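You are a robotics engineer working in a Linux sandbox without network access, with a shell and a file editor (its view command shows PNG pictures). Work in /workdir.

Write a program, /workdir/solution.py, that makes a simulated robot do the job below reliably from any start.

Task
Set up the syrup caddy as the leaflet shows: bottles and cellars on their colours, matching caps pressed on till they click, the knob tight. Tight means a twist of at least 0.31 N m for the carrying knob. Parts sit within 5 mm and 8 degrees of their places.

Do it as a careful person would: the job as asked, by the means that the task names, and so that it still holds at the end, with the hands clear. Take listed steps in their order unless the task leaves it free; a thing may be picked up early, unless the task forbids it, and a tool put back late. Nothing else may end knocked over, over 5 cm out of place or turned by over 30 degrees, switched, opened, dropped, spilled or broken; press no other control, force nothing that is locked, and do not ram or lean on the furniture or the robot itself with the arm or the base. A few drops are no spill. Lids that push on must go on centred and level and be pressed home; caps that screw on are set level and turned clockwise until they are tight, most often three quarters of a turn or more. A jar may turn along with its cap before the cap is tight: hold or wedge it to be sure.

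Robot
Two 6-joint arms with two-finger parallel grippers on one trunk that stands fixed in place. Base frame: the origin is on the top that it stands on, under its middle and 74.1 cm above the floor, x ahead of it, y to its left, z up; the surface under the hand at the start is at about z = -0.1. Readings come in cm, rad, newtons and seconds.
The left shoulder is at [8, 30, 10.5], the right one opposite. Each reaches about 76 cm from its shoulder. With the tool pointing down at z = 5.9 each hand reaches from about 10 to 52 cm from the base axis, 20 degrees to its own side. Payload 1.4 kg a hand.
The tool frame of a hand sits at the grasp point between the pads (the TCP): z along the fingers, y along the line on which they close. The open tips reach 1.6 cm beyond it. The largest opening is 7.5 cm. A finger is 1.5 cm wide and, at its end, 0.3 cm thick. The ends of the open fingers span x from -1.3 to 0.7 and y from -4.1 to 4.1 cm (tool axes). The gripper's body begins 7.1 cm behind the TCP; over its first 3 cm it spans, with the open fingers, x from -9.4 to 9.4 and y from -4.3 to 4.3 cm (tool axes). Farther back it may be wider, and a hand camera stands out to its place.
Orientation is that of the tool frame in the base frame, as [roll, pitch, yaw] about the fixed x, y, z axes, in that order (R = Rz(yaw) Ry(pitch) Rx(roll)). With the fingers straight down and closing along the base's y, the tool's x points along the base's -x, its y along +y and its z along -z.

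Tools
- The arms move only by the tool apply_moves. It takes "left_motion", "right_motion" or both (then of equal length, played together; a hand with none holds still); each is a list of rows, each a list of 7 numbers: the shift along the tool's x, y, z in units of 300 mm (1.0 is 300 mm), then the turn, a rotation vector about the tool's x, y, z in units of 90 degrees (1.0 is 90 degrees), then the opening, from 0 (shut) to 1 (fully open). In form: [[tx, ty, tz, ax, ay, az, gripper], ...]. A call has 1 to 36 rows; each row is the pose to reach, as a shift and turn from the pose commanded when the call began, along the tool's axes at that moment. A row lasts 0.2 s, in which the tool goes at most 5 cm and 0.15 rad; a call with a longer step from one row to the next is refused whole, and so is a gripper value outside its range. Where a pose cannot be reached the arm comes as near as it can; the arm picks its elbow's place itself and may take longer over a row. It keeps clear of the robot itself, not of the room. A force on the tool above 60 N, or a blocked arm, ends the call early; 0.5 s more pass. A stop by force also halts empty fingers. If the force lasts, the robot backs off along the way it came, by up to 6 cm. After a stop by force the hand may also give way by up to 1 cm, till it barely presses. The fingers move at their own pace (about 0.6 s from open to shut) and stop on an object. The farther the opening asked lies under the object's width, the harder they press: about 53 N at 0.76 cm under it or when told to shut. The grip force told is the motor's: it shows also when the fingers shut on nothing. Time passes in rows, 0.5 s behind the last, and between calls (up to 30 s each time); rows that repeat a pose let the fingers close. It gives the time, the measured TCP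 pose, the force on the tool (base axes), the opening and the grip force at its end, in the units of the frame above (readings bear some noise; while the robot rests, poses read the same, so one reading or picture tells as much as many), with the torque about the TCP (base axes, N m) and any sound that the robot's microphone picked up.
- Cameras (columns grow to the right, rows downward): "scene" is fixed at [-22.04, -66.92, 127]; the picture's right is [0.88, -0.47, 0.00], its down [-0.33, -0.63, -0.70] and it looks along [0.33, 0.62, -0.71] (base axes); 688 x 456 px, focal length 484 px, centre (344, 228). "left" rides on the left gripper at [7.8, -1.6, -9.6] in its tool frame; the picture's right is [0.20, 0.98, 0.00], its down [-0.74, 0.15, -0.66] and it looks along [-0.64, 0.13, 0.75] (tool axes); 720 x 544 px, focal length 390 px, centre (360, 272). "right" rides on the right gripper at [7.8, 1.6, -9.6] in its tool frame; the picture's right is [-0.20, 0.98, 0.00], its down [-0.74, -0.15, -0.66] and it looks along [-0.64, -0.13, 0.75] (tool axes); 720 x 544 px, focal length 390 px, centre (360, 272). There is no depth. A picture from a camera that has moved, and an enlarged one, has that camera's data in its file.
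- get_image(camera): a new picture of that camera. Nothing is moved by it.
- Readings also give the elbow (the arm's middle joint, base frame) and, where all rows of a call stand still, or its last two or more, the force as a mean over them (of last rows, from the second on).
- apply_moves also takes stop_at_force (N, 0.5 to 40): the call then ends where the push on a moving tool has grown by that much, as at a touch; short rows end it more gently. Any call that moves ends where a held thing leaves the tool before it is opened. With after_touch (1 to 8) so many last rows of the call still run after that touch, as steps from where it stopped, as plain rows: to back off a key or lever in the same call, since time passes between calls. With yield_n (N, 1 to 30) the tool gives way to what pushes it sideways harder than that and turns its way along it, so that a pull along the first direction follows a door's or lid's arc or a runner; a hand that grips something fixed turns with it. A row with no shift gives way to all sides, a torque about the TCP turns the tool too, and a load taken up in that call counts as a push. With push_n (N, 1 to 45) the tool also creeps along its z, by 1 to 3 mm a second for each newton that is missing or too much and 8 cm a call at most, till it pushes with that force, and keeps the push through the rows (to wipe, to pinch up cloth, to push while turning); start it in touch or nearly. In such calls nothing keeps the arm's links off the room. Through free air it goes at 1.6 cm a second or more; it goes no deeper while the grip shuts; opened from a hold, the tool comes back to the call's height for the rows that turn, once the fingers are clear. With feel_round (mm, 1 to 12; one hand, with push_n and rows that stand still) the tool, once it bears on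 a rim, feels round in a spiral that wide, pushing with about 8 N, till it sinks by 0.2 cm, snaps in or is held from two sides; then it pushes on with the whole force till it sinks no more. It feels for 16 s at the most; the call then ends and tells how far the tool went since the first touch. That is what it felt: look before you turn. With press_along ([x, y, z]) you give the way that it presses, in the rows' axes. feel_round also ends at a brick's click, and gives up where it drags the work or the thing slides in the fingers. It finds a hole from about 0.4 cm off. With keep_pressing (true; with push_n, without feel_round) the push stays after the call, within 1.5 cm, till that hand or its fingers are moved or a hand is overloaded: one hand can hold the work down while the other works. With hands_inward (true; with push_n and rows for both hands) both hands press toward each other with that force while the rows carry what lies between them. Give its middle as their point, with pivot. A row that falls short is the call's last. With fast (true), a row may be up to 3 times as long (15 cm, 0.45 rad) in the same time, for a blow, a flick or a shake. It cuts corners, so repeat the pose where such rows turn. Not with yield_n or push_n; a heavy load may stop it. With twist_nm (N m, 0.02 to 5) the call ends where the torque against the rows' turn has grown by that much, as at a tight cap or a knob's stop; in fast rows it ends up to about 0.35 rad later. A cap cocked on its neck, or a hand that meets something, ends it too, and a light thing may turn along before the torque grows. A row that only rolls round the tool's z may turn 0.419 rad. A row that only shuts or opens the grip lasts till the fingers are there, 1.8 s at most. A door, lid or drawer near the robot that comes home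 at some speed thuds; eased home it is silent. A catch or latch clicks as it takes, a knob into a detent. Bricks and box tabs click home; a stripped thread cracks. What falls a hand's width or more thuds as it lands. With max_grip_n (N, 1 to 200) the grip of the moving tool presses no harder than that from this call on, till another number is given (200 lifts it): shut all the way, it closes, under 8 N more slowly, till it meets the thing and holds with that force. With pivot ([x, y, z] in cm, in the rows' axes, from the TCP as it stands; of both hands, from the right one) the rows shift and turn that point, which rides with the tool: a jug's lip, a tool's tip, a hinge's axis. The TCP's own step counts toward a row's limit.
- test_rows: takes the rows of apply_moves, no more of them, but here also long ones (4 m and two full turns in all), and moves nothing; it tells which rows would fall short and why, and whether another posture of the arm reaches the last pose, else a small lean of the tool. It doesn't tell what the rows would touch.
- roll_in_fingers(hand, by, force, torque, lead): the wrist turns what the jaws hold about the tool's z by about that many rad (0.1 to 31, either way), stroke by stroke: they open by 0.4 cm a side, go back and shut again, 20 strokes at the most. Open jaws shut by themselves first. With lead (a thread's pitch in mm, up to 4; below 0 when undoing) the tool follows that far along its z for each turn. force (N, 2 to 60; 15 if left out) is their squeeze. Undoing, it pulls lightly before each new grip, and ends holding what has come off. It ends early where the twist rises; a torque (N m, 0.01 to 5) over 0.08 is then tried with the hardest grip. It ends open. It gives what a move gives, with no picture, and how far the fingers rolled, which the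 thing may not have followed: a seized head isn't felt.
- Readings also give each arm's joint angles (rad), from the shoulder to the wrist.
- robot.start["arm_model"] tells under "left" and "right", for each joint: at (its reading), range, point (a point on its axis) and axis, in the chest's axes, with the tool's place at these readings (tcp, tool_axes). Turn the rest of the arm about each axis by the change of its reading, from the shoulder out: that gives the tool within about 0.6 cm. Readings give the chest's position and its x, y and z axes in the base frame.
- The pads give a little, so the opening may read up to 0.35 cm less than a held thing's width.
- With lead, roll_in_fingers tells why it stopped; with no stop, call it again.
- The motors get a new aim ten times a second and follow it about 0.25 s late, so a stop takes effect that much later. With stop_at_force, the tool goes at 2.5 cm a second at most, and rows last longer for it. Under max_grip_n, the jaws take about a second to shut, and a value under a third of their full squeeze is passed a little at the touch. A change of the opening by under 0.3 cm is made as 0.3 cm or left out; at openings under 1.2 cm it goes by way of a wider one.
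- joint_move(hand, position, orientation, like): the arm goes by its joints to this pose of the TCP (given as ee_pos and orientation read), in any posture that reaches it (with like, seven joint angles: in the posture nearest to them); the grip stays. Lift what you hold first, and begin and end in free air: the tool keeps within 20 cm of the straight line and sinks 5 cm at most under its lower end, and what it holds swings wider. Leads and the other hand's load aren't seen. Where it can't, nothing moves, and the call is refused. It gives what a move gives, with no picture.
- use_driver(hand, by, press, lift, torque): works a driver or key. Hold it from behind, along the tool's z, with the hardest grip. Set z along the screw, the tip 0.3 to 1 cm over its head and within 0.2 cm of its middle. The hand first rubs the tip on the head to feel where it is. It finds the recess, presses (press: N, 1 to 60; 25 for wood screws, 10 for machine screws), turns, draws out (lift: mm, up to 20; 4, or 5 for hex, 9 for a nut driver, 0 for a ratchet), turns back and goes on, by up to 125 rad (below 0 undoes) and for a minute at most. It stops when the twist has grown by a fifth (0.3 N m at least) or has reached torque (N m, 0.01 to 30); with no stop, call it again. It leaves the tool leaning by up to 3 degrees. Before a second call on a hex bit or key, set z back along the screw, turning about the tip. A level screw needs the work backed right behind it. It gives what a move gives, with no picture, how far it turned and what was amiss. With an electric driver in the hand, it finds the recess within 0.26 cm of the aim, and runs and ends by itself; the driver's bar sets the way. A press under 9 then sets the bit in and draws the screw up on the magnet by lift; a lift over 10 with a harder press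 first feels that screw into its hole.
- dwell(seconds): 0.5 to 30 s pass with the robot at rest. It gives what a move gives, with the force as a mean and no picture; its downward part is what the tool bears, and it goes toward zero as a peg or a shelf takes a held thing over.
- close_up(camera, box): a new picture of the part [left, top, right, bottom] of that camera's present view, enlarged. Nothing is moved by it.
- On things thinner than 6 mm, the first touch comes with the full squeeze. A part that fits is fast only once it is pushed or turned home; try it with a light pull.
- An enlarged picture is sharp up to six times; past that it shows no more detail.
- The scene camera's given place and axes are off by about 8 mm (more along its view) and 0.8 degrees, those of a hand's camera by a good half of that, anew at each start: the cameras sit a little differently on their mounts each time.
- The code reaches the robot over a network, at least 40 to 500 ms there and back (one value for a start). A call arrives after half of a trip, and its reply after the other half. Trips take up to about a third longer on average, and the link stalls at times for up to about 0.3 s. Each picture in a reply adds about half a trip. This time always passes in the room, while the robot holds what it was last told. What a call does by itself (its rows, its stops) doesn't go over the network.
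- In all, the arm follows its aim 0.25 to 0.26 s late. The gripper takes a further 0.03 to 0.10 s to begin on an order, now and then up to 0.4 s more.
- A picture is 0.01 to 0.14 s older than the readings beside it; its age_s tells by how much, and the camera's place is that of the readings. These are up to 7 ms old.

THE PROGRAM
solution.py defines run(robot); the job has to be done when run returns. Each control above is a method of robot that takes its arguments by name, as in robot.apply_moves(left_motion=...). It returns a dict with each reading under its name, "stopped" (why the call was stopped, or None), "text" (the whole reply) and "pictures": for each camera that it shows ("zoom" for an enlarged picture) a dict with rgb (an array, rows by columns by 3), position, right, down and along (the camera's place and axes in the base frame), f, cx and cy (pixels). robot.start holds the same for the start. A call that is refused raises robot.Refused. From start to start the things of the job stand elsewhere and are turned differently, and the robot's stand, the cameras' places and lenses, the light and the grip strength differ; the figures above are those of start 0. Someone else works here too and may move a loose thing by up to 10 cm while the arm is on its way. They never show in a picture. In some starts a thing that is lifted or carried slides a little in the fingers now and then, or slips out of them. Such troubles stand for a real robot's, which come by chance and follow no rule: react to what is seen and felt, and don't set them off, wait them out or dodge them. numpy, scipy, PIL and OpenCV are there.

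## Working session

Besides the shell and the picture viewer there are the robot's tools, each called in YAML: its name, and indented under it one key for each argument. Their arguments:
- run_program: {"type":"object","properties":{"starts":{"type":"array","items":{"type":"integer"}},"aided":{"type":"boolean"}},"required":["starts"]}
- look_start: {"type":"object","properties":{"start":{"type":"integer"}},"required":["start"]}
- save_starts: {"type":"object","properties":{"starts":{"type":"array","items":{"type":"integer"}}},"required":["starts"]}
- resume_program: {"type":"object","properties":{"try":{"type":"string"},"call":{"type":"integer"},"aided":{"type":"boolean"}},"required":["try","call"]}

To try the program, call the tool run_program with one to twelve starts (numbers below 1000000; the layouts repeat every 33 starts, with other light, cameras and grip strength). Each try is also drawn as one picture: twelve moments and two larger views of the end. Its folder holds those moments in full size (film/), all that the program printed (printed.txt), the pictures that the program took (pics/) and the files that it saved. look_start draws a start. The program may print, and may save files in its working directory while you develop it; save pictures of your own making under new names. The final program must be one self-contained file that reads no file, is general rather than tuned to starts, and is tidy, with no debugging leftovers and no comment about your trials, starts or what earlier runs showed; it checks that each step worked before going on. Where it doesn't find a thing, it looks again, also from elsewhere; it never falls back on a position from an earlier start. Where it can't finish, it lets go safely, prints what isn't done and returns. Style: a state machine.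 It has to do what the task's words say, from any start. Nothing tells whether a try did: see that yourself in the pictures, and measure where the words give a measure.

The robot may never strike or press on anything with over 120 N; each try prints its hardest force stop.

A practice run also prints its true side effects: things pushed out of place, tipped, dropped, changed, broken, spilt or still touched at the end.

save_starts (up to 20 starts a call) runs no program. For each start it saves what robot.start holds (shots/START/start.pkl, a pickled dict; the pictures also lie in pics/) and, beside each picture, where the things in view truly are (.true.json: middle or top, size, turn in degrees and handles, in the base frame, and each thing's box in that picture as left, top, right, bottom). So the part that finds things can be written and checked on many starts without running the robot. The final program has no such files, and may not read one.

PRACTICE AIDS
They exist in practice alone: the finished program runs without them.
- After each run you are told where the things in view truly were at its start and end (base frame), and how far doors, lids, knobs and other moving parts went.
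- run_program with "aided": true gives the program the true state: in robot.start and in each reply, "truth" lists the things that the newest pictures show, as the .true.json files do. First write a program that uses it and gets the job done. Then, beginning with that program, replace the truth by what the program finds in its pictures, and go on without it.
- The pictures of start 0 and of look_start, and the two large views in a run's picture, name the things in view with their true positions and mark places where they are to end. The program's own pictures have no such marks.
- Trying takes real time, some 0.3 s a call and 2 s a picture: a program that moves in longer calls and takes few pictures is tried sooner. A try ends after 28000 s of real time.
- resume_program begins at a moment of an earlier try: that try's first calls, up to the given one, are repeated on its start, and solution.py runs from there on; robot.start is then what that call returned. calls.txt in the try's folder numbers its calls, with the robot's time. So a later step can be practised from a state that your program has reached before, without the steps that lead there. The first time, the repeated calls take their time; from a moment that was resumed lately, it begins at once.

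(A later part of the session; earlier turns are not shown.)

```bash
cd /workdir/dev; cat p2_vision.py p3_calib.py
```

```text
from p1_shapes import *  # DEV


# ------------------------------------------------------------------ vision

def camera_pose(picture):
    T = shift(*picture["position"])
    u, _, vt = np.linalg.svd(np.array([picture[axis] for axis in ("right", "down", "along")]).T)
    T[:3, :3] = u @ vt
    return T


class Fit:
    """A shape's pose in a camera's frame, and how well the picture bears it out."""

    def __init__(self, pose, seen=0, quality=0.0, rows=None):
        self.pose, self.seen, self.quality = pose, seen, quality
        self.rows = rows    # its evidence: six weighted equations for a small change of the pose


class View:
    """A picture, and the fitting of shapes to its edges. Poses here are in the camera's frame."""

    def __init__(self, picture):
        self.rgb = picture["rgb"]
        self.f, self.centre = picture["f"], np.array([picture["cx"], picture["cy"]]) - 0.5
        self.size = np.array(self.rgb.shape[1::-1])

    @functools.lru_cache(maxsize=18)
    def layer(self, blur):
        return cv2.GaussianBlur(self.rgb.astype(np.float32), (0, 0), blur)

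    def project(self, points):
        return points[..., :2] / np.maximum(points[..., 2:], 0.1) * self.f + self.centre

    def free(self, blocker):
        """A mask of the picture that is 1 where the blocker does not hide the view."""
        u, v = np.meshgrid(*[np.arange(3.5, size, 8) for size in self.size])
        rays = np.c_[(np.c_[u.ravel(), v.ravel()] - self.centre) / self.f, np.ones(u.size)]
        mask = self.visible(40 * rays, [blocker]).reshape(u.shape).astype(np.float32)
        return cv2.resize(cv2.erode(mask, np.ones((3, 3))), tuple(self.size))

    def inside(self, uv, border=3):
        return ((uv > border) & (uv < self.size - 1 - border)).all(-1)

    def sample(self, uv, blur=0.8):
        flat = uv.reshape(-1, uv.shape[-2], 2).astype(np.float32)
        colours = cv2.remap(self.layer(blur), flat, None, cv2.INTER_LINEAR, borderMode=cv2.BORDER_REPLICATE)
        return colours.reshape(uv.shape[:-1] + (3,))

    def visible(self, points, blockers, own=None):
        """Which of these points show; own is the (shape, pose) that they lie on."""
        clear = self.inside(self.project(points)) & (points[:, 2] > 2)
        for shape, pose, grow in list(blockers) + ([(*own, -0.06)] if own else []):
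            if clear.any():
                local = inverse(pose)
                clear[clear] = ~shape.hides(local[:3, 3], apply(local, points[clear]), grow)
        return clear

    def outline(self, shape, pose, blockers):
        rows = shape.outline(inverse(pose)[:3, 3])
        return rows[self.visible(apply(pose, rows[:, :3]), blockers, (shape, pose))]

    def trace(self, rows, pose):
        """The edge points in the picture, with their directions along and across."""
        uv = self.project(apply(pose, rows[:, :3]))
        along = unit(self.project(apply(pose, rows[:, :3] + 0.01 * rows[:, 3:6])) - uv)
        across = along[..., ::-1] * (-1, 1)
        outward = self.project(apply(pose, rows[:, :3] + 0.01 * rows[:, 6:9])) - uv
        return uv, along, across * np.where((across * outward).sum(-1) < 0, -1, 1)[..., None]

    @staticmethod
    def contrast(inner, outer, tint):
        step = inner - outer
        return np.where(tint.any(-1), (step * tint).sum(-1), np.sqrt((step * step).sum(-1)))

    def search(self, shape, pose, blockers, offsets, step):
        """The poses among pose @ offsets (about step cm apart) whose edges agree best with the picture."""
        rows = self.outline(shape, pose, blockers)
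        if len(rows) < 8:
            return [pose]
        rows = rows[np.linspace(0, len(rows) - 1, min(len(rows), 90)).astype(int)]
        pixels = step * self.f / np.linalg.norm(apply(pose, shape.middle))
        blur = 0.8 * 2 ** int(np.clip(np.round(np.log2(pixels / 2.0)), 0, 3))
        poses = pose @ offsets
        _, along, across = self.trace(rows, pose)
        uv = self.project(apply(poses, rows[:, :3]))
        inner, outer, ahead, behind = (self.sample(uv + d * blur, blur) for d in (-across, across, along, -along))
        normal, tangent = self.contrast(inner, outer, rows[:, 9:]), np.linalg.norm(ahead - behind, axis=-1)
        floor = 2.0 + 0.03 * (inner + outer).sum(-1) / 3
        score = (np.maximum(normal - 0.7 * tangent, 0) / (np.abs(normal) + floor) * self.inside(uv)).mean(1)
        best = []
        for _ in range(3):
            k = score.argmax()
            best.append(poses[k])
            score[np.abs(uv - uv[k]).max((1, 2)) < 2.2 * pixels] = -1
        return best

    def find_edges(self, rows, pose, reach):
        """The strongest edge within reach pixels of each point."""
        uv, along, across = self.trace(rows, pose)
        steps = np.arange(-reach - 1, reach + 1.1, 0.5)
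        line = uv[:, None] + steps[:, None] * across[:, None]
        before, middle, after = (self.sample(line + k * along[:, None]) for k in (-1.2, 0, 1.2))
        colour = (before + middle + after) / 3
        strength = self.contrast(colour[:, :-2], colour[:, 2:], rows[:, None, 9:])
        steps = steps[1:-1]
        peak = (strength[:, 1:-1] >= strength[:, :-2]) & (strength[:, 1:-1] >= strength[:, 2:])
        k = (np.sqrt(np.maximum(strength[:, 1:-1], 0)) * peak * np.exp(-0.5 * (steps[1:-1] / reach) ** 2)).argmax(1) + 1
        i = np.arange(len(k))
        a, b, c = strength[i, k - 1], strength[i, k], strength[i, k + 1]
        offset = steps[k] + 0.5 * np.clip(0.5 * (a - c) / np.minimum(a - 2 * b + c, -1e-6), -1, 1)
        sideways = np.linalg.norm(after[i, k + 1] - before[i, k + 1], axis=1) / 2.4
        clean = peak[i, k - 1] & (b > 2.5 + 0.02 * colour[i, k + 1].mean(1)) & (b > 1.7 * sideways)
        return uv + offset[:, None] * across, across, clean

    def fit(self, shape, pose, blockers, covariance, expected=None, reach=4.0):
        """Refine a pose on the edges; the covariance tells how far it may lie from the expected one."""
        expected = pose if expected is None else expected
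        scale = self.f / np.linalg.norm(apply(pose, shape.middle))
        noise = 0.45 + 0.008 * scale
        prior = np.zeros((7, 7))
        prior[:6, :6], prior[6, 6] = np.linalg.inv(covariance), (0.5 * noise) ** -2
        swell = 0.0
        for stage, window in enumerate((reach * noise * 1.6, 4.0 * noise, 3.0 * noise)):
            if stage < 2:
                rows = self.outline(shape, pose, blockers)
            if len(rows) < 8:
                return Fit(pose)
            edge, across, clean = self.find_edges(rows, pose, window)
            for _ in range(3):
                points = apply(pose, rows[:, :3])
                miss = ((self.project(points) - edge) * across).sum(1) + swell
                pull = np.c_[across, -(across * points[:, :2]).sum(1) / points[:, 2]] * self.f / points[:, 2:]
                pull = pull @ pose[:3, :3]
                slope = np.c_[pull, np.cross(rows[:, :3], pull), np.ones(len(rows))]
                weight = clean / (1 + (miss / (0.25 * window)) ** 2) / noise ** 2
                state = np.r_[to_vector(inverse(expected) @ pose), swell]
                change = -np.linalg.solve(slope.T @ (weight[:, None] * slope) + prior,
                                          slope.T @ (weight * miss) + prior @ state)
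                pose, swell = pose @ from_vector(change[:6]), swell + change[6]
        miss += slope @ change
        matched = clean & (np.abs(miss) < 1.3 * noise)
        system = np.c_[slope[:, 6], slope[:, :6], miss] * np.sqrt(weight)[:, None]
        system = np.vstack([system, np.r_[1, np.zeros(6), swell] * np.sqrt(prior[6, 6])])
        quality = matched.mean() / shape.crisp * min(1.0, self.painted(shape, pose, blockers) / 0.5)
        return Fit(pose, len(rows), quality, np.linalg.qr(system, mode="r")[1:7, 1:])

    def locate(self, shape, pose, blockers, covariance, offsets, step):
        """Search round a pose, then refine the best candidates."""
        fits = [self.fit(shape, start, blockers, covariance, pose)
                for start in self.search(shape, pose, blockers, offsets, step)]
        most = max(fit.seen for fit in fits)
        return max(fits, key=lambda fit: fit.quality * min(1.0, fit.seen / (0.8 * most + 1)))

    def painted(self, shape, pose, blockers):
        """The share of the shape's painted faces that shows the right colour."""
        hits = []
        for paint, points, normals in shape.faces:
            points = apply(pose, points[(unit(inverse(pose)[:3, 3] - points) * normals).sum(1) > 0.33] + 0.01 * UP)
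            points = points[self.visible(points, blockers, (shape, pose))]
            if len(points):
                hits.extend(has_paint(self.sample(self.project(points)[None]), paint)[0])
        return np.mean(hits) if len(hits) > 4 else 1.0


def has_paint(rgb, paint):
    hue, saturation, value = np.moveaxis(cv2.cvtColor(rgb / 255, cv2.COLOR_RGB2HSV), -1, 0)
    middle, tolerance, least = PAINT[paint]
    return (np.abs(wrap(hue - middle, 360)) < tolerance) & (saturation > least) & (value > 0.1)


def grid(step, x=0.0, y=0.0, z=0.0, pitch=0.0, yaw=0.0, lever=5.0, about=(0, 0, 0)):
    """Pose offsets up to these bounds, about step cm apart for points at the lever's distance."""
    axes = [np.arange(-np.floor(bound / size + 0.5), np.floor(bound / size + 0.5) + 1) * size
            for bound, size in zip((x, y, z, 0, pitch, yaw), [step] * 3 + [step / lever] * 3)]
    offsets = from_vector(np.stack(np.meshgrid(*axes), -1).reshape(-1, 6))
    return shift(*about) @ offsets @ inverse(shift(*about))
from p2_vision import *  # DEV


# ------------------------------------------------------------- calibration

class ArmModel:
    """Where an arm's tool and camera truly are for given motor readings; z = 0 is the table top."""

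    # Joint offsets, camera mount, stand, sag per N m and play: what to expect, and how surely.
    USUAL = np.r_[np.zeros(14), 0.6, np.r_[0, -0.8, 0, 0.05, 0.11, 0.22, 1.1, -0.08, 0, 0, 0, -0.04, -0.03] * DEG]
    DOUBT = np.r_[np.r_[0.5, 0.5, 0.8, 3.0, 1.5, 3.0] * DEG, [0.6] * 3, [0.45 * DEG] * 3,
                  0.15, 0.15, 0.6, [0.45 * DEG] * 3, np.r_[0.03, 0.05, 0.12, 0.35, [0.03] * 6] * DEG]

    def __init__(self, start, hand):
        self.chain = Chain(start, hand)
        self.mount = inverse(read_pose(start, hand)) @ camera_pose(start["pictures"][hand])
        self.home = self.chain.solve(read_pose(start, hand))
        self.errors = self.USUAL.copy()

    def load(self, q):
        """The torques (N m) that the arm's own weight puts on its joints."""
        frames = self.chain.frames(q)
        at = [frame[..., :3, 3] for frame in frames]
        centres = [(at[k] + at[k + 1]) / 2 for k in range(3)] + [at[3], apply(frames[4], (-3.6, 0, -9))]
        torque = np.zeros(np.shape(q))
        for k, axis in enumerate((1, 1, 1, 0)):
            for mass, centre in zip((1.5, 1.0, 0.47, 0.4, 0.6)[k:], centres[k:]):
                torque[..., k + 1] += (np.cross(centre - at[k], -0.0981 * mass * UP) * frames[k][..., :3, axis]).sum(-1)
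        return torque

    def bend(self, q, lag, errors):
        """How far the joints truly are from their readings."""
        sag = np.zeros(errors.shape[:-1] + (6,))
        sag[..., 1:5] = errors[..., 18:22]
        return errors[..., :6] + sag * self.load(q) + errors[..., 22:28] * np.tanh(lag / 0.002)

    def base(self, errors):
        """Carries the bent arm's frames into the table's; the tool's place reads about true where it starts."""
        read, bent = (self.chain.forward(self.home + off)[..., :3, 3] for off in (0, self.bend(self.home, 0.0, errors)))
        return shift(*read) @ from_vector(errors[..., 12:18]) @ shift(*-bent.T)

    def frames(self, q, lag=0.0):
        base = self.base(self.errors)
        return [base @ frame for frame in self.chain.frames(q + self.bend(q, lag, self.errors))]

    def tool(self, q, lag=0.0):
        return self.frames(q, lag)[-1]

    def eye(self):
        """The camera in the tool frame."""
        return self.mount @ from_vector(self.errors[6:12])

    def joints_for(self, T):
        """The readings at which the tool is truly at T."""
        true = self.chain.solve(inverse(self.base(self.errors)) @ T)
        return true - self.bend(true - self.errors[:6], 0.0, self.errors)

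    def room(self, q):
        """How far both the readings and the true joints are from their limits."""
        true = self.chain.solve(shift(z=-self.errors[14]) @ self.tool(q))
        return np.minimum(self.chain.room(q), self.chain.room(true))

    def cameras(self, q, lag):
        """The camera's poses at these readings, and how they move with each of the errors."""
        errors = self.errors + np.vstack([np.zeros(28), 1e-5 * np.eye(28)])
        q, lag = q[:, None], lag[:, None]
        poses = (self.base(errors) @ self.chain.forward(q + self.bend(q, lag, errors))
                 @ self.mount @ from_vector(errors[:, 6:12]))
        return poses[:, 0], small_vector(inverse(poses[:, :1]) @ poses[:, 1:]).swapaxes(1, 2) / 1e-5


class Landmark:
    """The place of a thing for as long as it rests."""

    def __init__(self, pose, covariance):
        self.pose, self.expected, self.covariance = pose, pose, covariance


class Shot:
    """A hand camera's picture, with the arm's readings and the landmarks found in it."""

    def __init__(self, picture, model, aim, opening):
        self.view, self.model, self.opening = View(picture), model, round(opening, 1)
        self.q = model.chain.solve(camera_pose(picture) @ inverse(model.mount))
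        self.lag = aim - self.q
        self.sightings = {}
        self.slip = np.eye(4)   # how the camera stood off the calibration in this one picture

    def camera(self):
        return self.model.tool(self.q, self.lag) @ self.model.eye()

    def own_hand(self):
        return hand_shape(self.opening), inverse(self.model.eye()), 0.2

    def correction(self):
        """Takes true poses near this view to those that the calibration will report there."""
        return self.camera() @ inverse(self.camera() @ self.slip)


class Calibration:
    """Adjusts both arms' errors and the landmarks to all that the hand cameras have seen."""

    VIEW_NOISE = spread(0.04, 0.08)
    SHAPE_NOISE = spread(0.015, 0.1)

    def __init__(self, start):
        self.models = {hand: ArmModel(start, hand) for hand in HANDS}
        self.shots = []
        self.adjust(robust=False)

    def soften(self, fit):
        """A fit's evidence, less the part that flaws of the shape could account for."""
        slope = fit.rows[:, :6]
        return np.linalg.solve(np.linalg.cholesky(np.eye(6) + slope @ self.SHAPE_NOISE @ slope.T), fit.rows)

    def add(self, shot, fits):
        """fits maps landmarks to their fits in the shot."""
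        if fits and not shot.sightings:
            self.shots.append(shot)
        shot.sightings.update({mark: [inverse(fit.pose), self.soften(fit), 1.0] for mark, fit in fits.items()})
        for k in range(3 if fits else 0):
            self.adjust(robust=k > 1)

    def doubt(self, shot, mark):
        """The covariance of a landmark's pose as this shot should show it."""
        cameras, motions = shot.model.cameras(shot.q[None], shot.lag[None])
        by_camera = -adjoint(inverse(mark.pose) @ cameras[0])
        slope = np.zeros((6, len(self.covariance)))
        slope[:, self.columns[shot.model]] = by_camera @ motions[0]
        rest = by_camera @ self.VIEW_NOISE @ by_camera.T
        if mark in self.columns:
            slope[:, self.columns[mark]] = np.eye(6)
        else:
            rest = rest + mark.covariance
        return slope @ self.covariance @ slope.T + rest

    def surprise(self, fit, pose, covariance):
        """How unlikely (chi squared) a fit is for a thing that was expected at the pose."""
        rows = self.soften(fit)
        off = rows[:, :6] @ to_vector(inverse(fit.pose) @ pose) + rows[:, 6]
        return off @ np.linalg.solve(np.eye(6) + rows[:, :6] @ covariance @ rows[:, :6].T, off)

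    def adjust(self, robust):
        marks = list(dict.fromkeys(mark for shot in self.shots for mark in shot.sightings))
        self.columns = {model: np.arange(28) + 28 * k for k, model in enumerate(self.models.values())}
        self.columns.update({mark: np.arange(6) + 56 + 6 * k for k, mark in enumerate(marks)})
        size = 56 + 6 * len(marks)
        normal, gradient, slips = np.zeros((size, size)), np.zeros(size), []
        for mark in marks:
            cols, sureness = self.columns[mark], np.linalg.inv(mark.covariance)
            normal[np.ix_(cols, cols)] = sureness
            gradient[cols] = sureness @ to_vector(inverse(mark.expected) @ mark.pose)
        for model in self.models.values():
            own, shots = self.columns[model], [shot for shot in self.shots if shot.model is model]
            normal[own, own] = model.DOUBT ** -2
            gradient[own] = (model.errors - model.USUAL) / model.DOUBT ** 2
            if not shots:
                continue
            cameras, motions = model.cameras(np.array([s.q for s in shots]), np.array([s.lag for s in shots]))
            for shot, camera, motion in zip(shots, cameras, motions):
                by_camera, by_marks, miss = self.linearise(camera, shot.sightings, robust)
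                system = np.c_[by_camera @ motion, by_marks, miss]
                weighted = np.linalg.solve(np.eye(len(miss)) + by_camera @ self.VIEW_NOISE @ by_camera.T, system)
                cols = np.concatenate([own] + [self.columns[mark] for mark in shot.sightings])
                normal[np.ix_(cols, cols)] += system[:, :-1].T @ weighted[:, :-1]
                gradient[cols] += system[:, :-1].T @ weighted[:, -1]
                slips.append((shot, cols, -self.VIEW_NOISE @ by_camera.T @ weighted))
        self.covariance = np.linalg.inv(normal)
        change = -self.covariance @ gradient
        for model in self.models.values():
            model.errors = model.errors + change[self.columns[model]]
        for mark in marks:
            mark.pose = mark.pose @ from_vector(change[self.columns[mark]])
        for shot, cols, slip in slips:
            shot.slip = from_vector(slip @ np.r_[change[cols], 1])

    def linearise(self, camera, sightings, robust):
        count = 6 * len(sightings)
        by_camera, by_marks, miss = np.zeros((count, 6)), np.zeros((count, count)), np.zeros(count)
        unturn = inverse(camera)
        for k, (mark, sighting) in enumerate(sightings.items()):
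            unfit, rows, _ = sighting
            pose = unturn @ mark.pose
            off = rows[:, :6] @ small_vector(unfit @ pose) + rows[:, 6]
            slope = -rows[:, :6] @ adjoint(inverse(pose))
            if robust:
                misfit = off @ np.linalg.solve(np.eye(6) + slope @ self.VIEW_NOISE @ slope.T, off)
                sighting[2] = (1 + misfit / 15) ** -0.5
            part = slice(6 * k, 6 * k + 6)
            by_camera[part], by_marks[part, part], miss[part] = (sighting[2] * x for x in (slope, rows[:, :6], off))
        return by_camera, by_marks, miss
```

```bash
cd /workdir/dev; cat p4_scene.py p5_arm.py
```

```text
from p3_calib import *  # DEV


# --------------------------------------------------------------- the scene

class Thing:
    """One part of the caddy. Its landmark is None while it is held or not found."""

    def __init__(self, name, shape, rest=TRAY_FLOOR, unevenness=(0.03, 0.15)):
        self.name, self.shape, self.rest, self.unevenness = name, shape, rest, unevenness
        self.rim = TRAY_RIMS[not name.endswith(("cap", "bottle", "cellar"))]
        self.mark, self.held = None, False
        self.last_seen = None                       # where it was when it got lost
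        self.placed, self.fastened = False, False   # on the caddy; screwed tight or clicked home there

    @property
    def pose(self):
        return self.mark.pose

    def rests_at(self, pose, shifted, turned, unevenness=None):
        """From now on it is expected at the pose, give or take so many cm and degrees on the level."""
        height, lean = unevenness or self.unevenness
        self.mark, self.held = Landmark(pose, spread((shifted, shifted, height), (lean, lean, turned))), False

    def lose(self, pose):
        self.mark, self.held, self.placed, self.last_seen = None, False, False, pose


def make_things():
    """The caddy's base, its plate and the other parts, the easiest to tell apart first."""
    return ([Thing("caddy", caddy_shape(), BASE_HEIGHT, (0.02, 0.05)),
             Thing("guide plate", plate_shape(), TRAY_RIBS, (0.25, 2.0))]
            + [Thing(colour + " cap", cap_shape(colour)) for colour in PAINT]
            + [Thing(colour + " bottle", bottle_shape(colour)) for colour in PAINT]
            + [Thing("knob", knob_shape()), Thing("sign", sign_shape(), unevenness=(0.05, 2.0)),
               Thing("short spacer", spacer_shape(SHORT_SPACER)), Thing("long spacer", spacer_shape(LONG_SPACER)),
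               Thing("black cellar", cellar_shape()), Thing("white cellar", cellar_shape())])


class Chart:
    """What several shots show on level planes over the table."""

    STEP, CORNER, SIZE = 0.17, np.array([8.0, -66.0]), (330, 750)

    def __init__(self, shots):
        self.shots, self.maps = [(shot, shot.view.free(shot.own_hand())) for shot in shots], {}
        self.xy = np.moveaxis(np.indices(self.SIZE), 0, -1) * self.STEP + self.CORNER

    def blur(self, image, cm):
        return cv2.GaussianBlur(image, (0, 0), cm / self.STEP)

    def ring_response(self, image, r):
        """How well the image's edges run round each point at this radius."""
        dy, dx = np.gradient(self.blur(image, 0.7 * self.STEP), axis=(0, 1))
        power = (dx * dx + dy * dy).sum(-1) + (1.5 + 0.007 * image.sum(-1)) ** 2
        offset = np.arange(-int(r / self.STEP) - 2, int(r / self.STEP) + 3)
        place = offset[None] + 1j * offset[:, None]
        ring = np.exp(-(np.abs(place) - r / self.STEP) ** 2 / 0.8)
        ring = ring / ring.sum() * np.exp(2j * np.angle(place))
        return (cv2.filter2D((dx * dx - dy * dy).sum(-1) / power, -1, ring.real)
                + cv2.filter2D(2 * (dx * dy).sum(-1) / power, -1, ring.imag))

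    def response(self, image, paint, r):
        if paint in PAINT:
            return has_paint(image, paint).astype(np.float32)
        if paint:
            grey = image.mean(-1)
            return np.clip(3 * (grey - self.blur(grey, 0.6)) / (grey + 30), 0, 1)
        return self.ring_response(image, r)

    def clue_map(self, clue):
        if clue not in self.maps:
            paint, r, z = clue
            total, weights = np.zeros((2,) + self.SIZE, np.float32)
            for shot, free in self.shots:
                camera = shot.camera()
                xy = self.xy + r * unit(camera[:2, 3] - self.xy) if paint and r else self.xy
                unturn = inverse(camera)
                points = xy @ unturn[:3, :2].T + unturn[:3, 2] * z + unturn[:3, 3]
                uv = shot.view.project(points).astype(np.float32)
                pixel = (points * points).sum(-1) / (shot.view.f * max(camera[2, 3] - z, 1.0))
                weight = cv2.remap(free, uv, None, cv2.INTER_LINEAR) * np.minimum(0.15 / pixel, 1) ** 2
                if weight.max() < 0.1:
                    continue
                part = ndimage.find_objects((weight > 0.03).astype(int))[0]
                image = shot.view.sample(uv[part])
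                if min(image.shape[:2]) > 8:
                    total[part] += weight[part] * cv2.dilate(self.response(image, paint, r), np.ones((3, 3)))
                    weights[part] += weight[part]
            mean = total / (weights + 0.15)
            if paint:
                mean = self.blur(mean ** 2, 0.2) - self.blur(mean ** 2, 2.0) if r else self.blur(mean ** 2, 0.7)
            self.maps[clue] = mean
        return self.maps[clue]

    def candidates(self, clues, symmetry, z, taken=(), count=8):
        """The most likely poses of a thing with these clues that stands at this height, outside the taken circles."""
        best, heading = np.full(self.SIZE, -1.0, np.float32), np.zeros(self.SIZE)
        for yaw in np.arange(0, max(symmetry, 0.01), 3 * DEG):
            score = 0
            for (paint, r, height), at in clues:
                row, column = apply(turn(2, yaw), at)[:2] / self.STEP
                score += cv2.warpAffine(self.clue_map((paint, r, round(z + height, 2))),
                                        np.array([[1, 0, -column], [0, 1, -row]]), self.SIZE[::-1])
            heading[score > best], best = yaw, np.maximum(best, score)
        poses = []
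        for centre, radius in taken:
            best[np.linalg.norm(self.xy - centre, axis=-1) < radius] = -1
        for _ in range(count):
            k = np.unravel_index(best.argmax(), self.SIZE)
            if best[k] > 0.12 * len(clues):
                poses.append(shift(*self.xy[k], z) @ turn(2, heading[k]))
            best[np.linalg.norm(self.xy - self.xy[k], axis=-1) < 1.5] = -1
        return poses


class Scene:
    """The things on the table, kept up to date from the shots."""

    GOOD = 0.55     # the share of a shape's edges that has to show

    def __init__(self, start):
        self.calibration = Calibration(start)
        things = make_things()
        self.things = {thing.name: thing for thing in things}
        self.caddy, self.plate = things[:2]
        self.caddy.placed, self.caddy.rim = True, None
        self.adrift = False     # the caddy, with all on it, is not where it was

    def resting(self):
        return [thing for thing in self.things.values() if thing.mark]

    def missing(self):
        return [thing for thing in self.things.values() if not thing.mark and not thing.held]

    def assembly(self):
        return [thing for thing in self.resting() if thing.placed]

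    def blockers(self, shot, skip=None, extra=()):
        unturn = inverse(shot.camera())
        return [shot.own_hand(), *extra] + [(thing.shape, unturn @ thing.pose, 0.12)
                                            for thing in self.resting() if thing is not skip]

    def unhidden(self, eye, points):
        """Which points are not behind any thing; points within a thing count as its own."""
        clear = np.ones(len(points), bool)
        for thing in self.resting():
            local = apply(inverse(thing.pose), np.vstack([points, eye]))
            clear &= ~thing.shape.hides(local[-1], local[:-1], 0.0) | (thing.shape.distance(local[:-1]) < 0.05)
        return clear

    def match(self, shot, thing, pose, covariance, reach, extra=(), rise=0.0):
        """Fit a thing near a pose (in the table's frame); None if too little of it can show there."""
        view, shape = shot.view, thing.shape
        pose = inverse(shot.camera()) @ pose
        distance = np.linalg.norm(apply(pose, shape.middle))
        if distance > 55 or not view.inside(view.project(apply(pose, shape.corners))).any():
            return None
        blockers = self.blockers(shot, thing, extra)
        if len(view.outline(shape, pose, blockers)) < 30:
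            return None
        step = max(2.0 * distance / view.f, reach / 8)
        yaw = min(3 * np.sqrt(covariance[5, 5]), 0.2) if shape.symmetry else 0
        offsets = grid(step, reach, reach, rise, yaw=yaw, lever=shape.high[0])
        fit = view.locate(shape, pose, blockers, covariance, offsets, step)
        return fit if fit.seen >= 25 else None

    def follow(self, shot, extra=()):
        """Find the caddy and all on it as one body, so that its hidden parts keep up when it has slid; then each."""
        old = self.caddy.pose
        whole = Thing("all", Group([(thing.shape, inverse(old) @ thing.pose) for thing in self.assembly()]))
        stayed = self.match(shot, whole, old, spread(0.03, 0.1), 0.0, extra)
        slid = self.match(shot, whole, old, spread((0.6, 0.6, 0.05), (0.15, 0.15, 3)), 1.2, extra)
        trace("follow", *[f and (f.seen, round(float(f.quality), 2), to_vector(inverse(old) @ shot.camera() @ f.pose) / np.r_[1, 1, 1, DEG, DEG, DEG]) for f in (stayed, slid)])  # DEV
        if stayed and slid and slid.seen > 100 and slid.quality > max(0.45, stayed.quality):
            motion = upright(shot.camera() @ slid.pose, 0) @ inverse(upright(old, 0))
            if np.linalg.norm(apply(motion @ old - old, whole.shape.corners), axis=1).max() > 0.3:
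                trace("SLID")  # DEV
                self.unsettle(motion=motion)
        return self.observe(shot, self.assembly(), extra)

    def observe(self, shot, things=None, extra=()):
        """Find known things in a shot and learn from them; gives the fits of those that should show."""
        fits, accepted = {}, {}
        for thing in self.resting() if things is None else things:
            doubt = self.calibration.doubt(shot, thing.mark)
            reach = np.clip(2.5 * np.sqrt(doubt[0, 0] + doubt[1, 1]) + 0.2, 0.35, 1.5)
            fit = self.match(shot, thing, thing.pose, doubt + spread((0.15, 0.15, 0.02), 0.15), reach, extra)
            if fit is None:
                continue
            fits[thing] = fit
            if fit.quality > self.GOOD:
                expected = inverse(shot.camera()) @ thing.pose
                moved = np.linalg.norm((inverse(expected) @ fit.pose)[:2, 3]) > 0.2
                if moved and self.calibration.surprise(fit, expected, doubt) > 30:
                    trace("renewed", thing.name, (inverse(expected) @ fit.pose)[:3, 3], fit.quality)  # DEV
                    if fit.quality < 0.7 or fit.seen < 50:
                        continue
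                    thing.rests_at(thing.pose, 0.5, 3)
                accepted[thing.mark] = fit
        self.calibration.add(shot, accepted)
        return fits

    def review(self, fits, wanted=None):
        """Give up the places of things that should show in a shot and do not; True if all is as it was."""
        lost = [thing for thing, fit in fits.items() if not thing.placed
                and (fit.quality < 0.45 if thing is wanted else fit.quality < 0.3 and fit.seen > 60)]
        for thing in lost:
            thing.lose(thing.pose)
        members = [fit for thing, fit in fits.items() if thing.placed]
        seen = sum(fit.seen for fit in members)
        self.adrift |= seen > 120 and sum(fit.seen * fit.quality for fit in members) < 0.4 * seen
        trace("review", [(t.name, f.seen, round(float(f.quality), 2)) for t, f in fits.items() if f.quality < 0.6], seen, seen and sum(fit.seen * fit.quality for fit in members) / seen)  # DEV
        return not self.adrift and not lost

    def support(self, thing, pose, shots):
        """How well the shots bear out that the thing is at about this pose, and the pose they give."""
        height, lean = thing.unevenness
        covariance = spread((0.5, 0.5, height + 0.15), (lean + 0.5, lean + 0.5, 3))
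        fits = [(shot, self.match(shot, thing, pose, covariance, 0.6)) for shot in shots]
        fits = [(shot.camera() @ fit.pose, fit) for shot, fit in fits if fit]
        weights = np.array([fit.seen * fit.quality ** 3 for _, fit in fits])
        if weights.sum() < 1:
            return 0.0, pose
        mean = weights @ np.array([to_vector(inverse(pose) @ place) for place, _ in fits]) / weights.sum()
        score = weights.sum() / (sum(fit.seen * fit.quality ** 2 for _, fit in fits) + 10)
        return score, pose @ from_vector(mean)

    def find(self, thing, chart):
        """Search the chart for a thing; gives its pose or None."""
        taken = [(other.pose[:2, 3], other.shape.high[1] + min(thing.shape.high[1], 1.0)) for other in self.resting()]
        shots = [shot for shot, _ in chart.shots]
        results = [(0.0, None, 0.0)]
        for z in dict.fromkeys([thing.rest] if thing.last_seen is None else [thing.rest, TRAY_FLOOR, 0.0]):
            for pose in chart.candidates(thing.shape.clues, thing.shape.symmetry, z, taken):
                if results[-1][0] < 0.72:
                    results.append((*self.support(thing, pose, shots), z))
        trace("find", thing.name, [(round(float(r[0]), 2), r[1][:2, 3].round(1).tolist()) for r in results[1:]])  # DEV
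        score, pose, z = max(results, key=lambda result: result[0])
        return upright(pose, z) if score > self.GOOD else None

    def sight_caddy(self, shot):
        """Find the bare caddy in one shot, however poorly the arm is known, and learn from it."""
        caddy, view, camera = self.caddy, shot.view, shot.camera()
        best = Fit(None)
        for pose in Chart([shot]).candidates(caddy.shape.clues, 2 * np.pi, BASE_HEIGHT, count=3):
            fit = Fit(inverse(camera) @ pose)
            for reach in (22, 12, 5):
                fit = view.fit(caddy.shape, fit.pose, [shot.own_hand()], spread(3, 8), reach=reach)
            best = fit if fit.seen >= 100 and fit.quality > best.quality else best
        trace("sight caddy", best.quality, best.seen)  # DEV
        if best.quality < 0.65 or lean_of(camera @ best.pose) > 15 * DEG:
            return False
        if not caddy.mark or self.calibration.surprise(best, inverse(camera) @ caddy.pose,
                                                       self.calibration.doubt(shot, caddy.mark)) > 30:
            trace("new caddy mark", (camera @ best.pose)[:3, 3])  # DEV
            caddy.rests_at(upright(camera @ best.pose, BASE_HEIGHT), 5, 15)
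        self.calibration.add(shot, {caddy.mark: best})
        return True

    def find_assembly(self, shots):
        """Search the shots for the caddy with all that is on it."""
        members, old = self.assembly(), self.caddy.pose
        offsets = [inverse(old) @ thing.pose for thing in members]
        clues = [((paint, r, round(z + offset[2, 3], 1)), apply(offset, at))
                 for thing, offset in zip(members, offsets) for (paint, r, z), at in thing.shape.clues]
        anchor = self.plate if self.plate.placed else self.caddy
        best = self.GOOD, old
        for pose in Chart(shots).candidates(clues, 2 * np.pi, BASE_HEIGHT, count=3):
            self.unsettle(motion=pose @ inverse(self.caddy.pose))
            for _ in range(2):
                place = self.support(anchor, anchor.pose, shots)[1] @ inverse(anchor.pose) @ self.caddy.pose
                self.unsettle(motion=upright(place, BASE_HEIGHT) @ inverse(self.caddy.pose))
            scores = [self.support(thing, thing.pose, shots)[0] for thing in (anchor, self.caddy, members[-1])]
            trace("assembly", self.caddy.pose[:2, 3], yaw_of(self.caddy.pose) / DEG, scores, true_of("caddy"))  # DEV
            best = max(best, (np.mean(scores), self.caddy.pose), key=lambda result: result[0])
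        self.unsettle(0.4, 3.0, best[1] @ inverse(self.caddy.pose))
        self.adrift = best[1] is old
        for shot in [] if self.adrift else shots:
            self.observe(shot, members)

    def find_load(self, shot, thing, pose):
        """Fit a held thing that was at this pose in the tool frame; it may have slid or swung between the pads."""
        view, expected = shot.view, inverse(shot.model.eye()) @ pose
        firm = self.match(shot, thing, shot.camera() @ expected, spread(0.1, (0.7, 0.7, 1.5)), 0.4)
        if firm is None:
            return None
        pad = inverse(pose) @ shift(*PAD)
        loose = adjoint(pad) @ spread((0.6, 0.1, 0.8), (0.7, 8.0, 1.5)) @ adjoint(pad).T
        offsets = pad @ grid(0.15, x=1.2, z=1.5, pitch=16 * DEG, lever=thing.shape.reach) @ inverse(pad)
        slid = view.locate(thing.shape, expected, self.blockers(shot), loose, offsets, 0.15)
        trace("in hand", *[(f.seen, round(float(f.quality), 2), to_vector(inverse(expected @ pad) @ f.pose @ pad) / np.r_[1, 1, 1, DEG, DEG, DEG]) for f in (firm, slid)], true_of(thing.name))  # DEV
        return slid if slid.seen > 0.6 * firm.seen and slid.quality > max(firm.quality + 0.08, self.GOOD) else firm

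    def brightness(self, thing, shots):
        """How light the near side of a cellar looks."""
        levels = []
        for shot in shots:
            camera = shot.camera()
            bearing = np.arctan2(*(camera[:2, 3] - thing.pose[:2, 3])[::-1])
            side = [(1.55 * np.cos(bearing + a), 1.55 * np.sin(bearing + a), z)
                    for a in (-0.6, -0.3, 0, 0.3, 0.6) for z in (1.5, 2.5, 3.5, 4.5)]
            points = apply(inverse(camera), thing.pose[:3, 3] + side)
            points = points[shot.view.visible(points, self.blockers(shot, thing))]
            if len(points):
                levels.extend(shot.view.sample(shot.view.project(points)[None])[0].mean(1))
        return np.median(levels) if levels else np.nan

    def search_table(self, things, shots):
        """Search the shots for things that are not known, and learn from those that are found."""
        chart, found = Chart(shots), []
        for thing in things:
            pose = self.find(thing, chart)
            if pose is not None:
                thing.rests_at(pose, 0.4, 3, None if thing.last_seen is None else (0.3, 2.0))
                found.append(thing)
        dark, light = self.things["black cellar"], self.things["white cellar"]
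        if (dark in found or light in found) and all(cellar.mark and not cellar.placed for cellar in (dark, light)):
            if self.brightness(dark, shots) > self.brightness(light, shots):
                dark.mark, light.mark = light.mark, dark.mark
            trace("cellars", [self.brightness(t, shots) for t in (dark, light) if t.mark])  # DEV
        for shot in shots:
            self.observe(shot, found)

    def unsettle(self, shifted=0.15, turned=1.0, motion=np.eye(4)):
        """The caddy was touched: it and all on it may have moved a little, or by this motion."""
        for thing in self.assembly():
            thing.rests_at(motion @ thing.pose, shifted, turned, None if thing is self.caddy else (0.05, 0.5))
from p4_scene import *  # DEV


# ---------------------------------------------------------------- the arms

class Trouble(Exception):
    """A step did not work; the job looks at the table again and goes on from what it finds."""


class Arm:
    """Moves one arm by its joint angles, and knows what it holds."""

    ROW_UNITS = np.r_[[30.0] * 3, [np.pi / 2] * 3]
    STIFFNESS = np.array([80.0, 80.0, 80.0, 10.0, 10.0, 10.0])  # N m per rad
    SIDESTEP = np.array([0.6, 0, 0, 0, 0.8, 0.8]) * DEG         # takes up the friction of the level joints

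    def __init__(self, robot, hand, model):
        self.robot, self.hand, self.model, self.chain = robot, hand, model, model.chain
        self.reply = robot.start
        self.aim = self.joints()
        self.opening = FULL_OPENING
        self.load, self.load_pose = None, None      # the thing in the fingers, and its pose in the tool frame
        self.news = ""                              # all that the robot has told since the last part was taken

    def joints(self):
        return self.chain.solve(read_pose(self.reply, self.hand))

    def lag(self):
        return self.aim - self.joints()

    def tool(self):
        return self.model.tool(self.joints(), self.lag())

    def width(self):
        return self.reply[self.hand + "_gripper_width"]

    def force(self):
        return np.array(self.reply[self.hand + "_force"])

    def twist(self):
        """The torque (N m) with which a clockwise turn about the vertical is resisted."""
        return self.reply[self.hand + "_ft_torque"][2]

    def shoot(self):
        picture = self.robot.get_image(camera=self.hand)["pictures"][self.hand]
        keep(self, picture)  # DEV
        return Shot(picture, self.model, self.aim, self.width())

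    def play(self, path, **options):
        """Command these joint angles, a row each; False if the robot ended the motion early."""
        path = np.clip(path, self.chain.low + 0.003, self.chain.high - 0.003)
        while len(path):
            moves = to_vector(inverse(self.chain.forward(self.aim)) @ self.chain.forward(path[:36]))
            count = np.argmax(np.r_[np.linalg.norm(moves[:, 3:], axis=1) > 2.7, True])
            rows = np.c_[moves[:count] / self.ROW_UNITS, np.full(count, self.opening / FULL_OPENING)]
            self.reply = self.robot.apply_moves(**{self.hand + "_motion": rows.tolist()}, **options)
            heard(self)  # DEV
            self.news += self.reply["text"]
            if self.reply["stopped"]:
                self.aim = self.joints()
                return False
            self.aim, path = path[count - 1], path[count:]
        return True

    def rows(self, nodes, pace):
        """Rows from the present aim through the nodes, at most pace cm a row, easing in and out."""
        nodes = np.vstack([self.aim, nodes])
        at = np.linspace(0, len(nodes) - 1, 8 * len(nodes) - 7)
        dense = np.array([np.interp(at, np.arange(len(nodes)), joint) for joint in nodes.T]).T
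        poses = self.chain.forward(dense)
        moves = to_vector(inverse(poses[:-1]) @ poses[1:])
        length = np.maximum(np.linalg.norm(moves[:, :3], axis=1), 30 * np.linalg.norm(moves[:, 3:], axis=1)) + 1e-6
        gone = np.cumsum(length) - length / 2
        pace = np.minimum(np.repeat(np.broadcast_to(pace, len(nodes) - 1), 8), 4.0)
        rows = np.r_[0, np.cumsum(length / np.minimum(pace, np.sqrt(0.1 + 2 * np.minimum(gone, length.sum() - gone))))]
        ticks = np.linspace(0, rows[-1], int(rows[-1]) + 2)[1:]
        return np.array([np.interp(ticks, rows, joint) for joint in dense.T]).T

    def move(self, nodes, pace):
        if not self.play(self.rows(nodes, pace)):
            raise Trouble(self.reply["stopped"])

    def line(self, T, start, end):
        """The joint angles along a vertical line, from so far above T to so far above it."""
        return self.model.joints_for(shift(z=np.linspace(start, end, int(abs(end - start)) + 2)) @ T)

    def pressing(self, path, force):
        """The aims at which the soft joints follow the path while the pads press straight down with this force."""
        nudged = np.asarray(path)[:, None] + np.vstack([np.zeros(6), 1e-4 * np.eye(6)])
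        metres = apply(self.chain.forward(nudged), PAD)[..., 2] / 100
        return path - force * (metres[:, 1:] - metres[:, :1]) / 1e-4 / self.STIFFNESS

    def rise(self, height, pace=1.5):
        """Go straight up from the present aim, as far as the joints allow."""
        path = self.line(self.model.tool(self.aim), 0, height)
        path = path + self.aim - path[0]
        allowed = np.cumprod(self.model.room(path[1:]) > min(0.0, self.model.room(self.aim))).sum()
        self.move(path[:allowed + 1], pace)

    def restate_aim(self):
        """After a stop the robot's aim is not known exactly: give it anew, in free air."""
        q = np.clip(self.joints(), self.chain.low + 0.03, self.chain.high - 0.03)
        T = self.chain.forward(q)
        self.reply = self.robot.joint_move(hand=self.hand, position=T[:3, 3].tolist(),
                                           orientation=Rotation.from_matrix(T[:3, :3]).as_euler("xyz").tolist(),
                                           like=self.reply[self.hand + "_joint angles"])
        heard(self)  # DEV
        self.aim = q

    def miss(self, T, point):
        return apply(self.tool(), point) - apply(T, point)

    def settle(self, T, point, tolerance, tries=5):
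        """Come down to T, always the same way, till the point on the tool is where it should be on the level."""
        path = self.line(T, 0.7, 0)
        lag = np.clip(self.lag(), -0.1, 0.1)
        for k in range(tries):
            miss = self.miss(T, point)
            trace("   settle", miss, self.lag() / DEG)  # DEV
            if np.hypot(*miss[:2]) < tolerance and abs(miss[2]) < 0.2:
                break
            lag = lag + (self.lag() - lag) / max(k, 1) * (k > 0)
            self.move(np.vstack([path[0] + self.SIDESTEP, path[-1]]) + lag, (0.7, 0.3))

    def open(self, opening):
        self.opening, self.load = min(opening, FULL_OPENING), None
        self.play([self.aim])

    def shut(self, force):
        self.opening = 0.0
        self.play([self.aim] * 3, max_grip_n=force)
```

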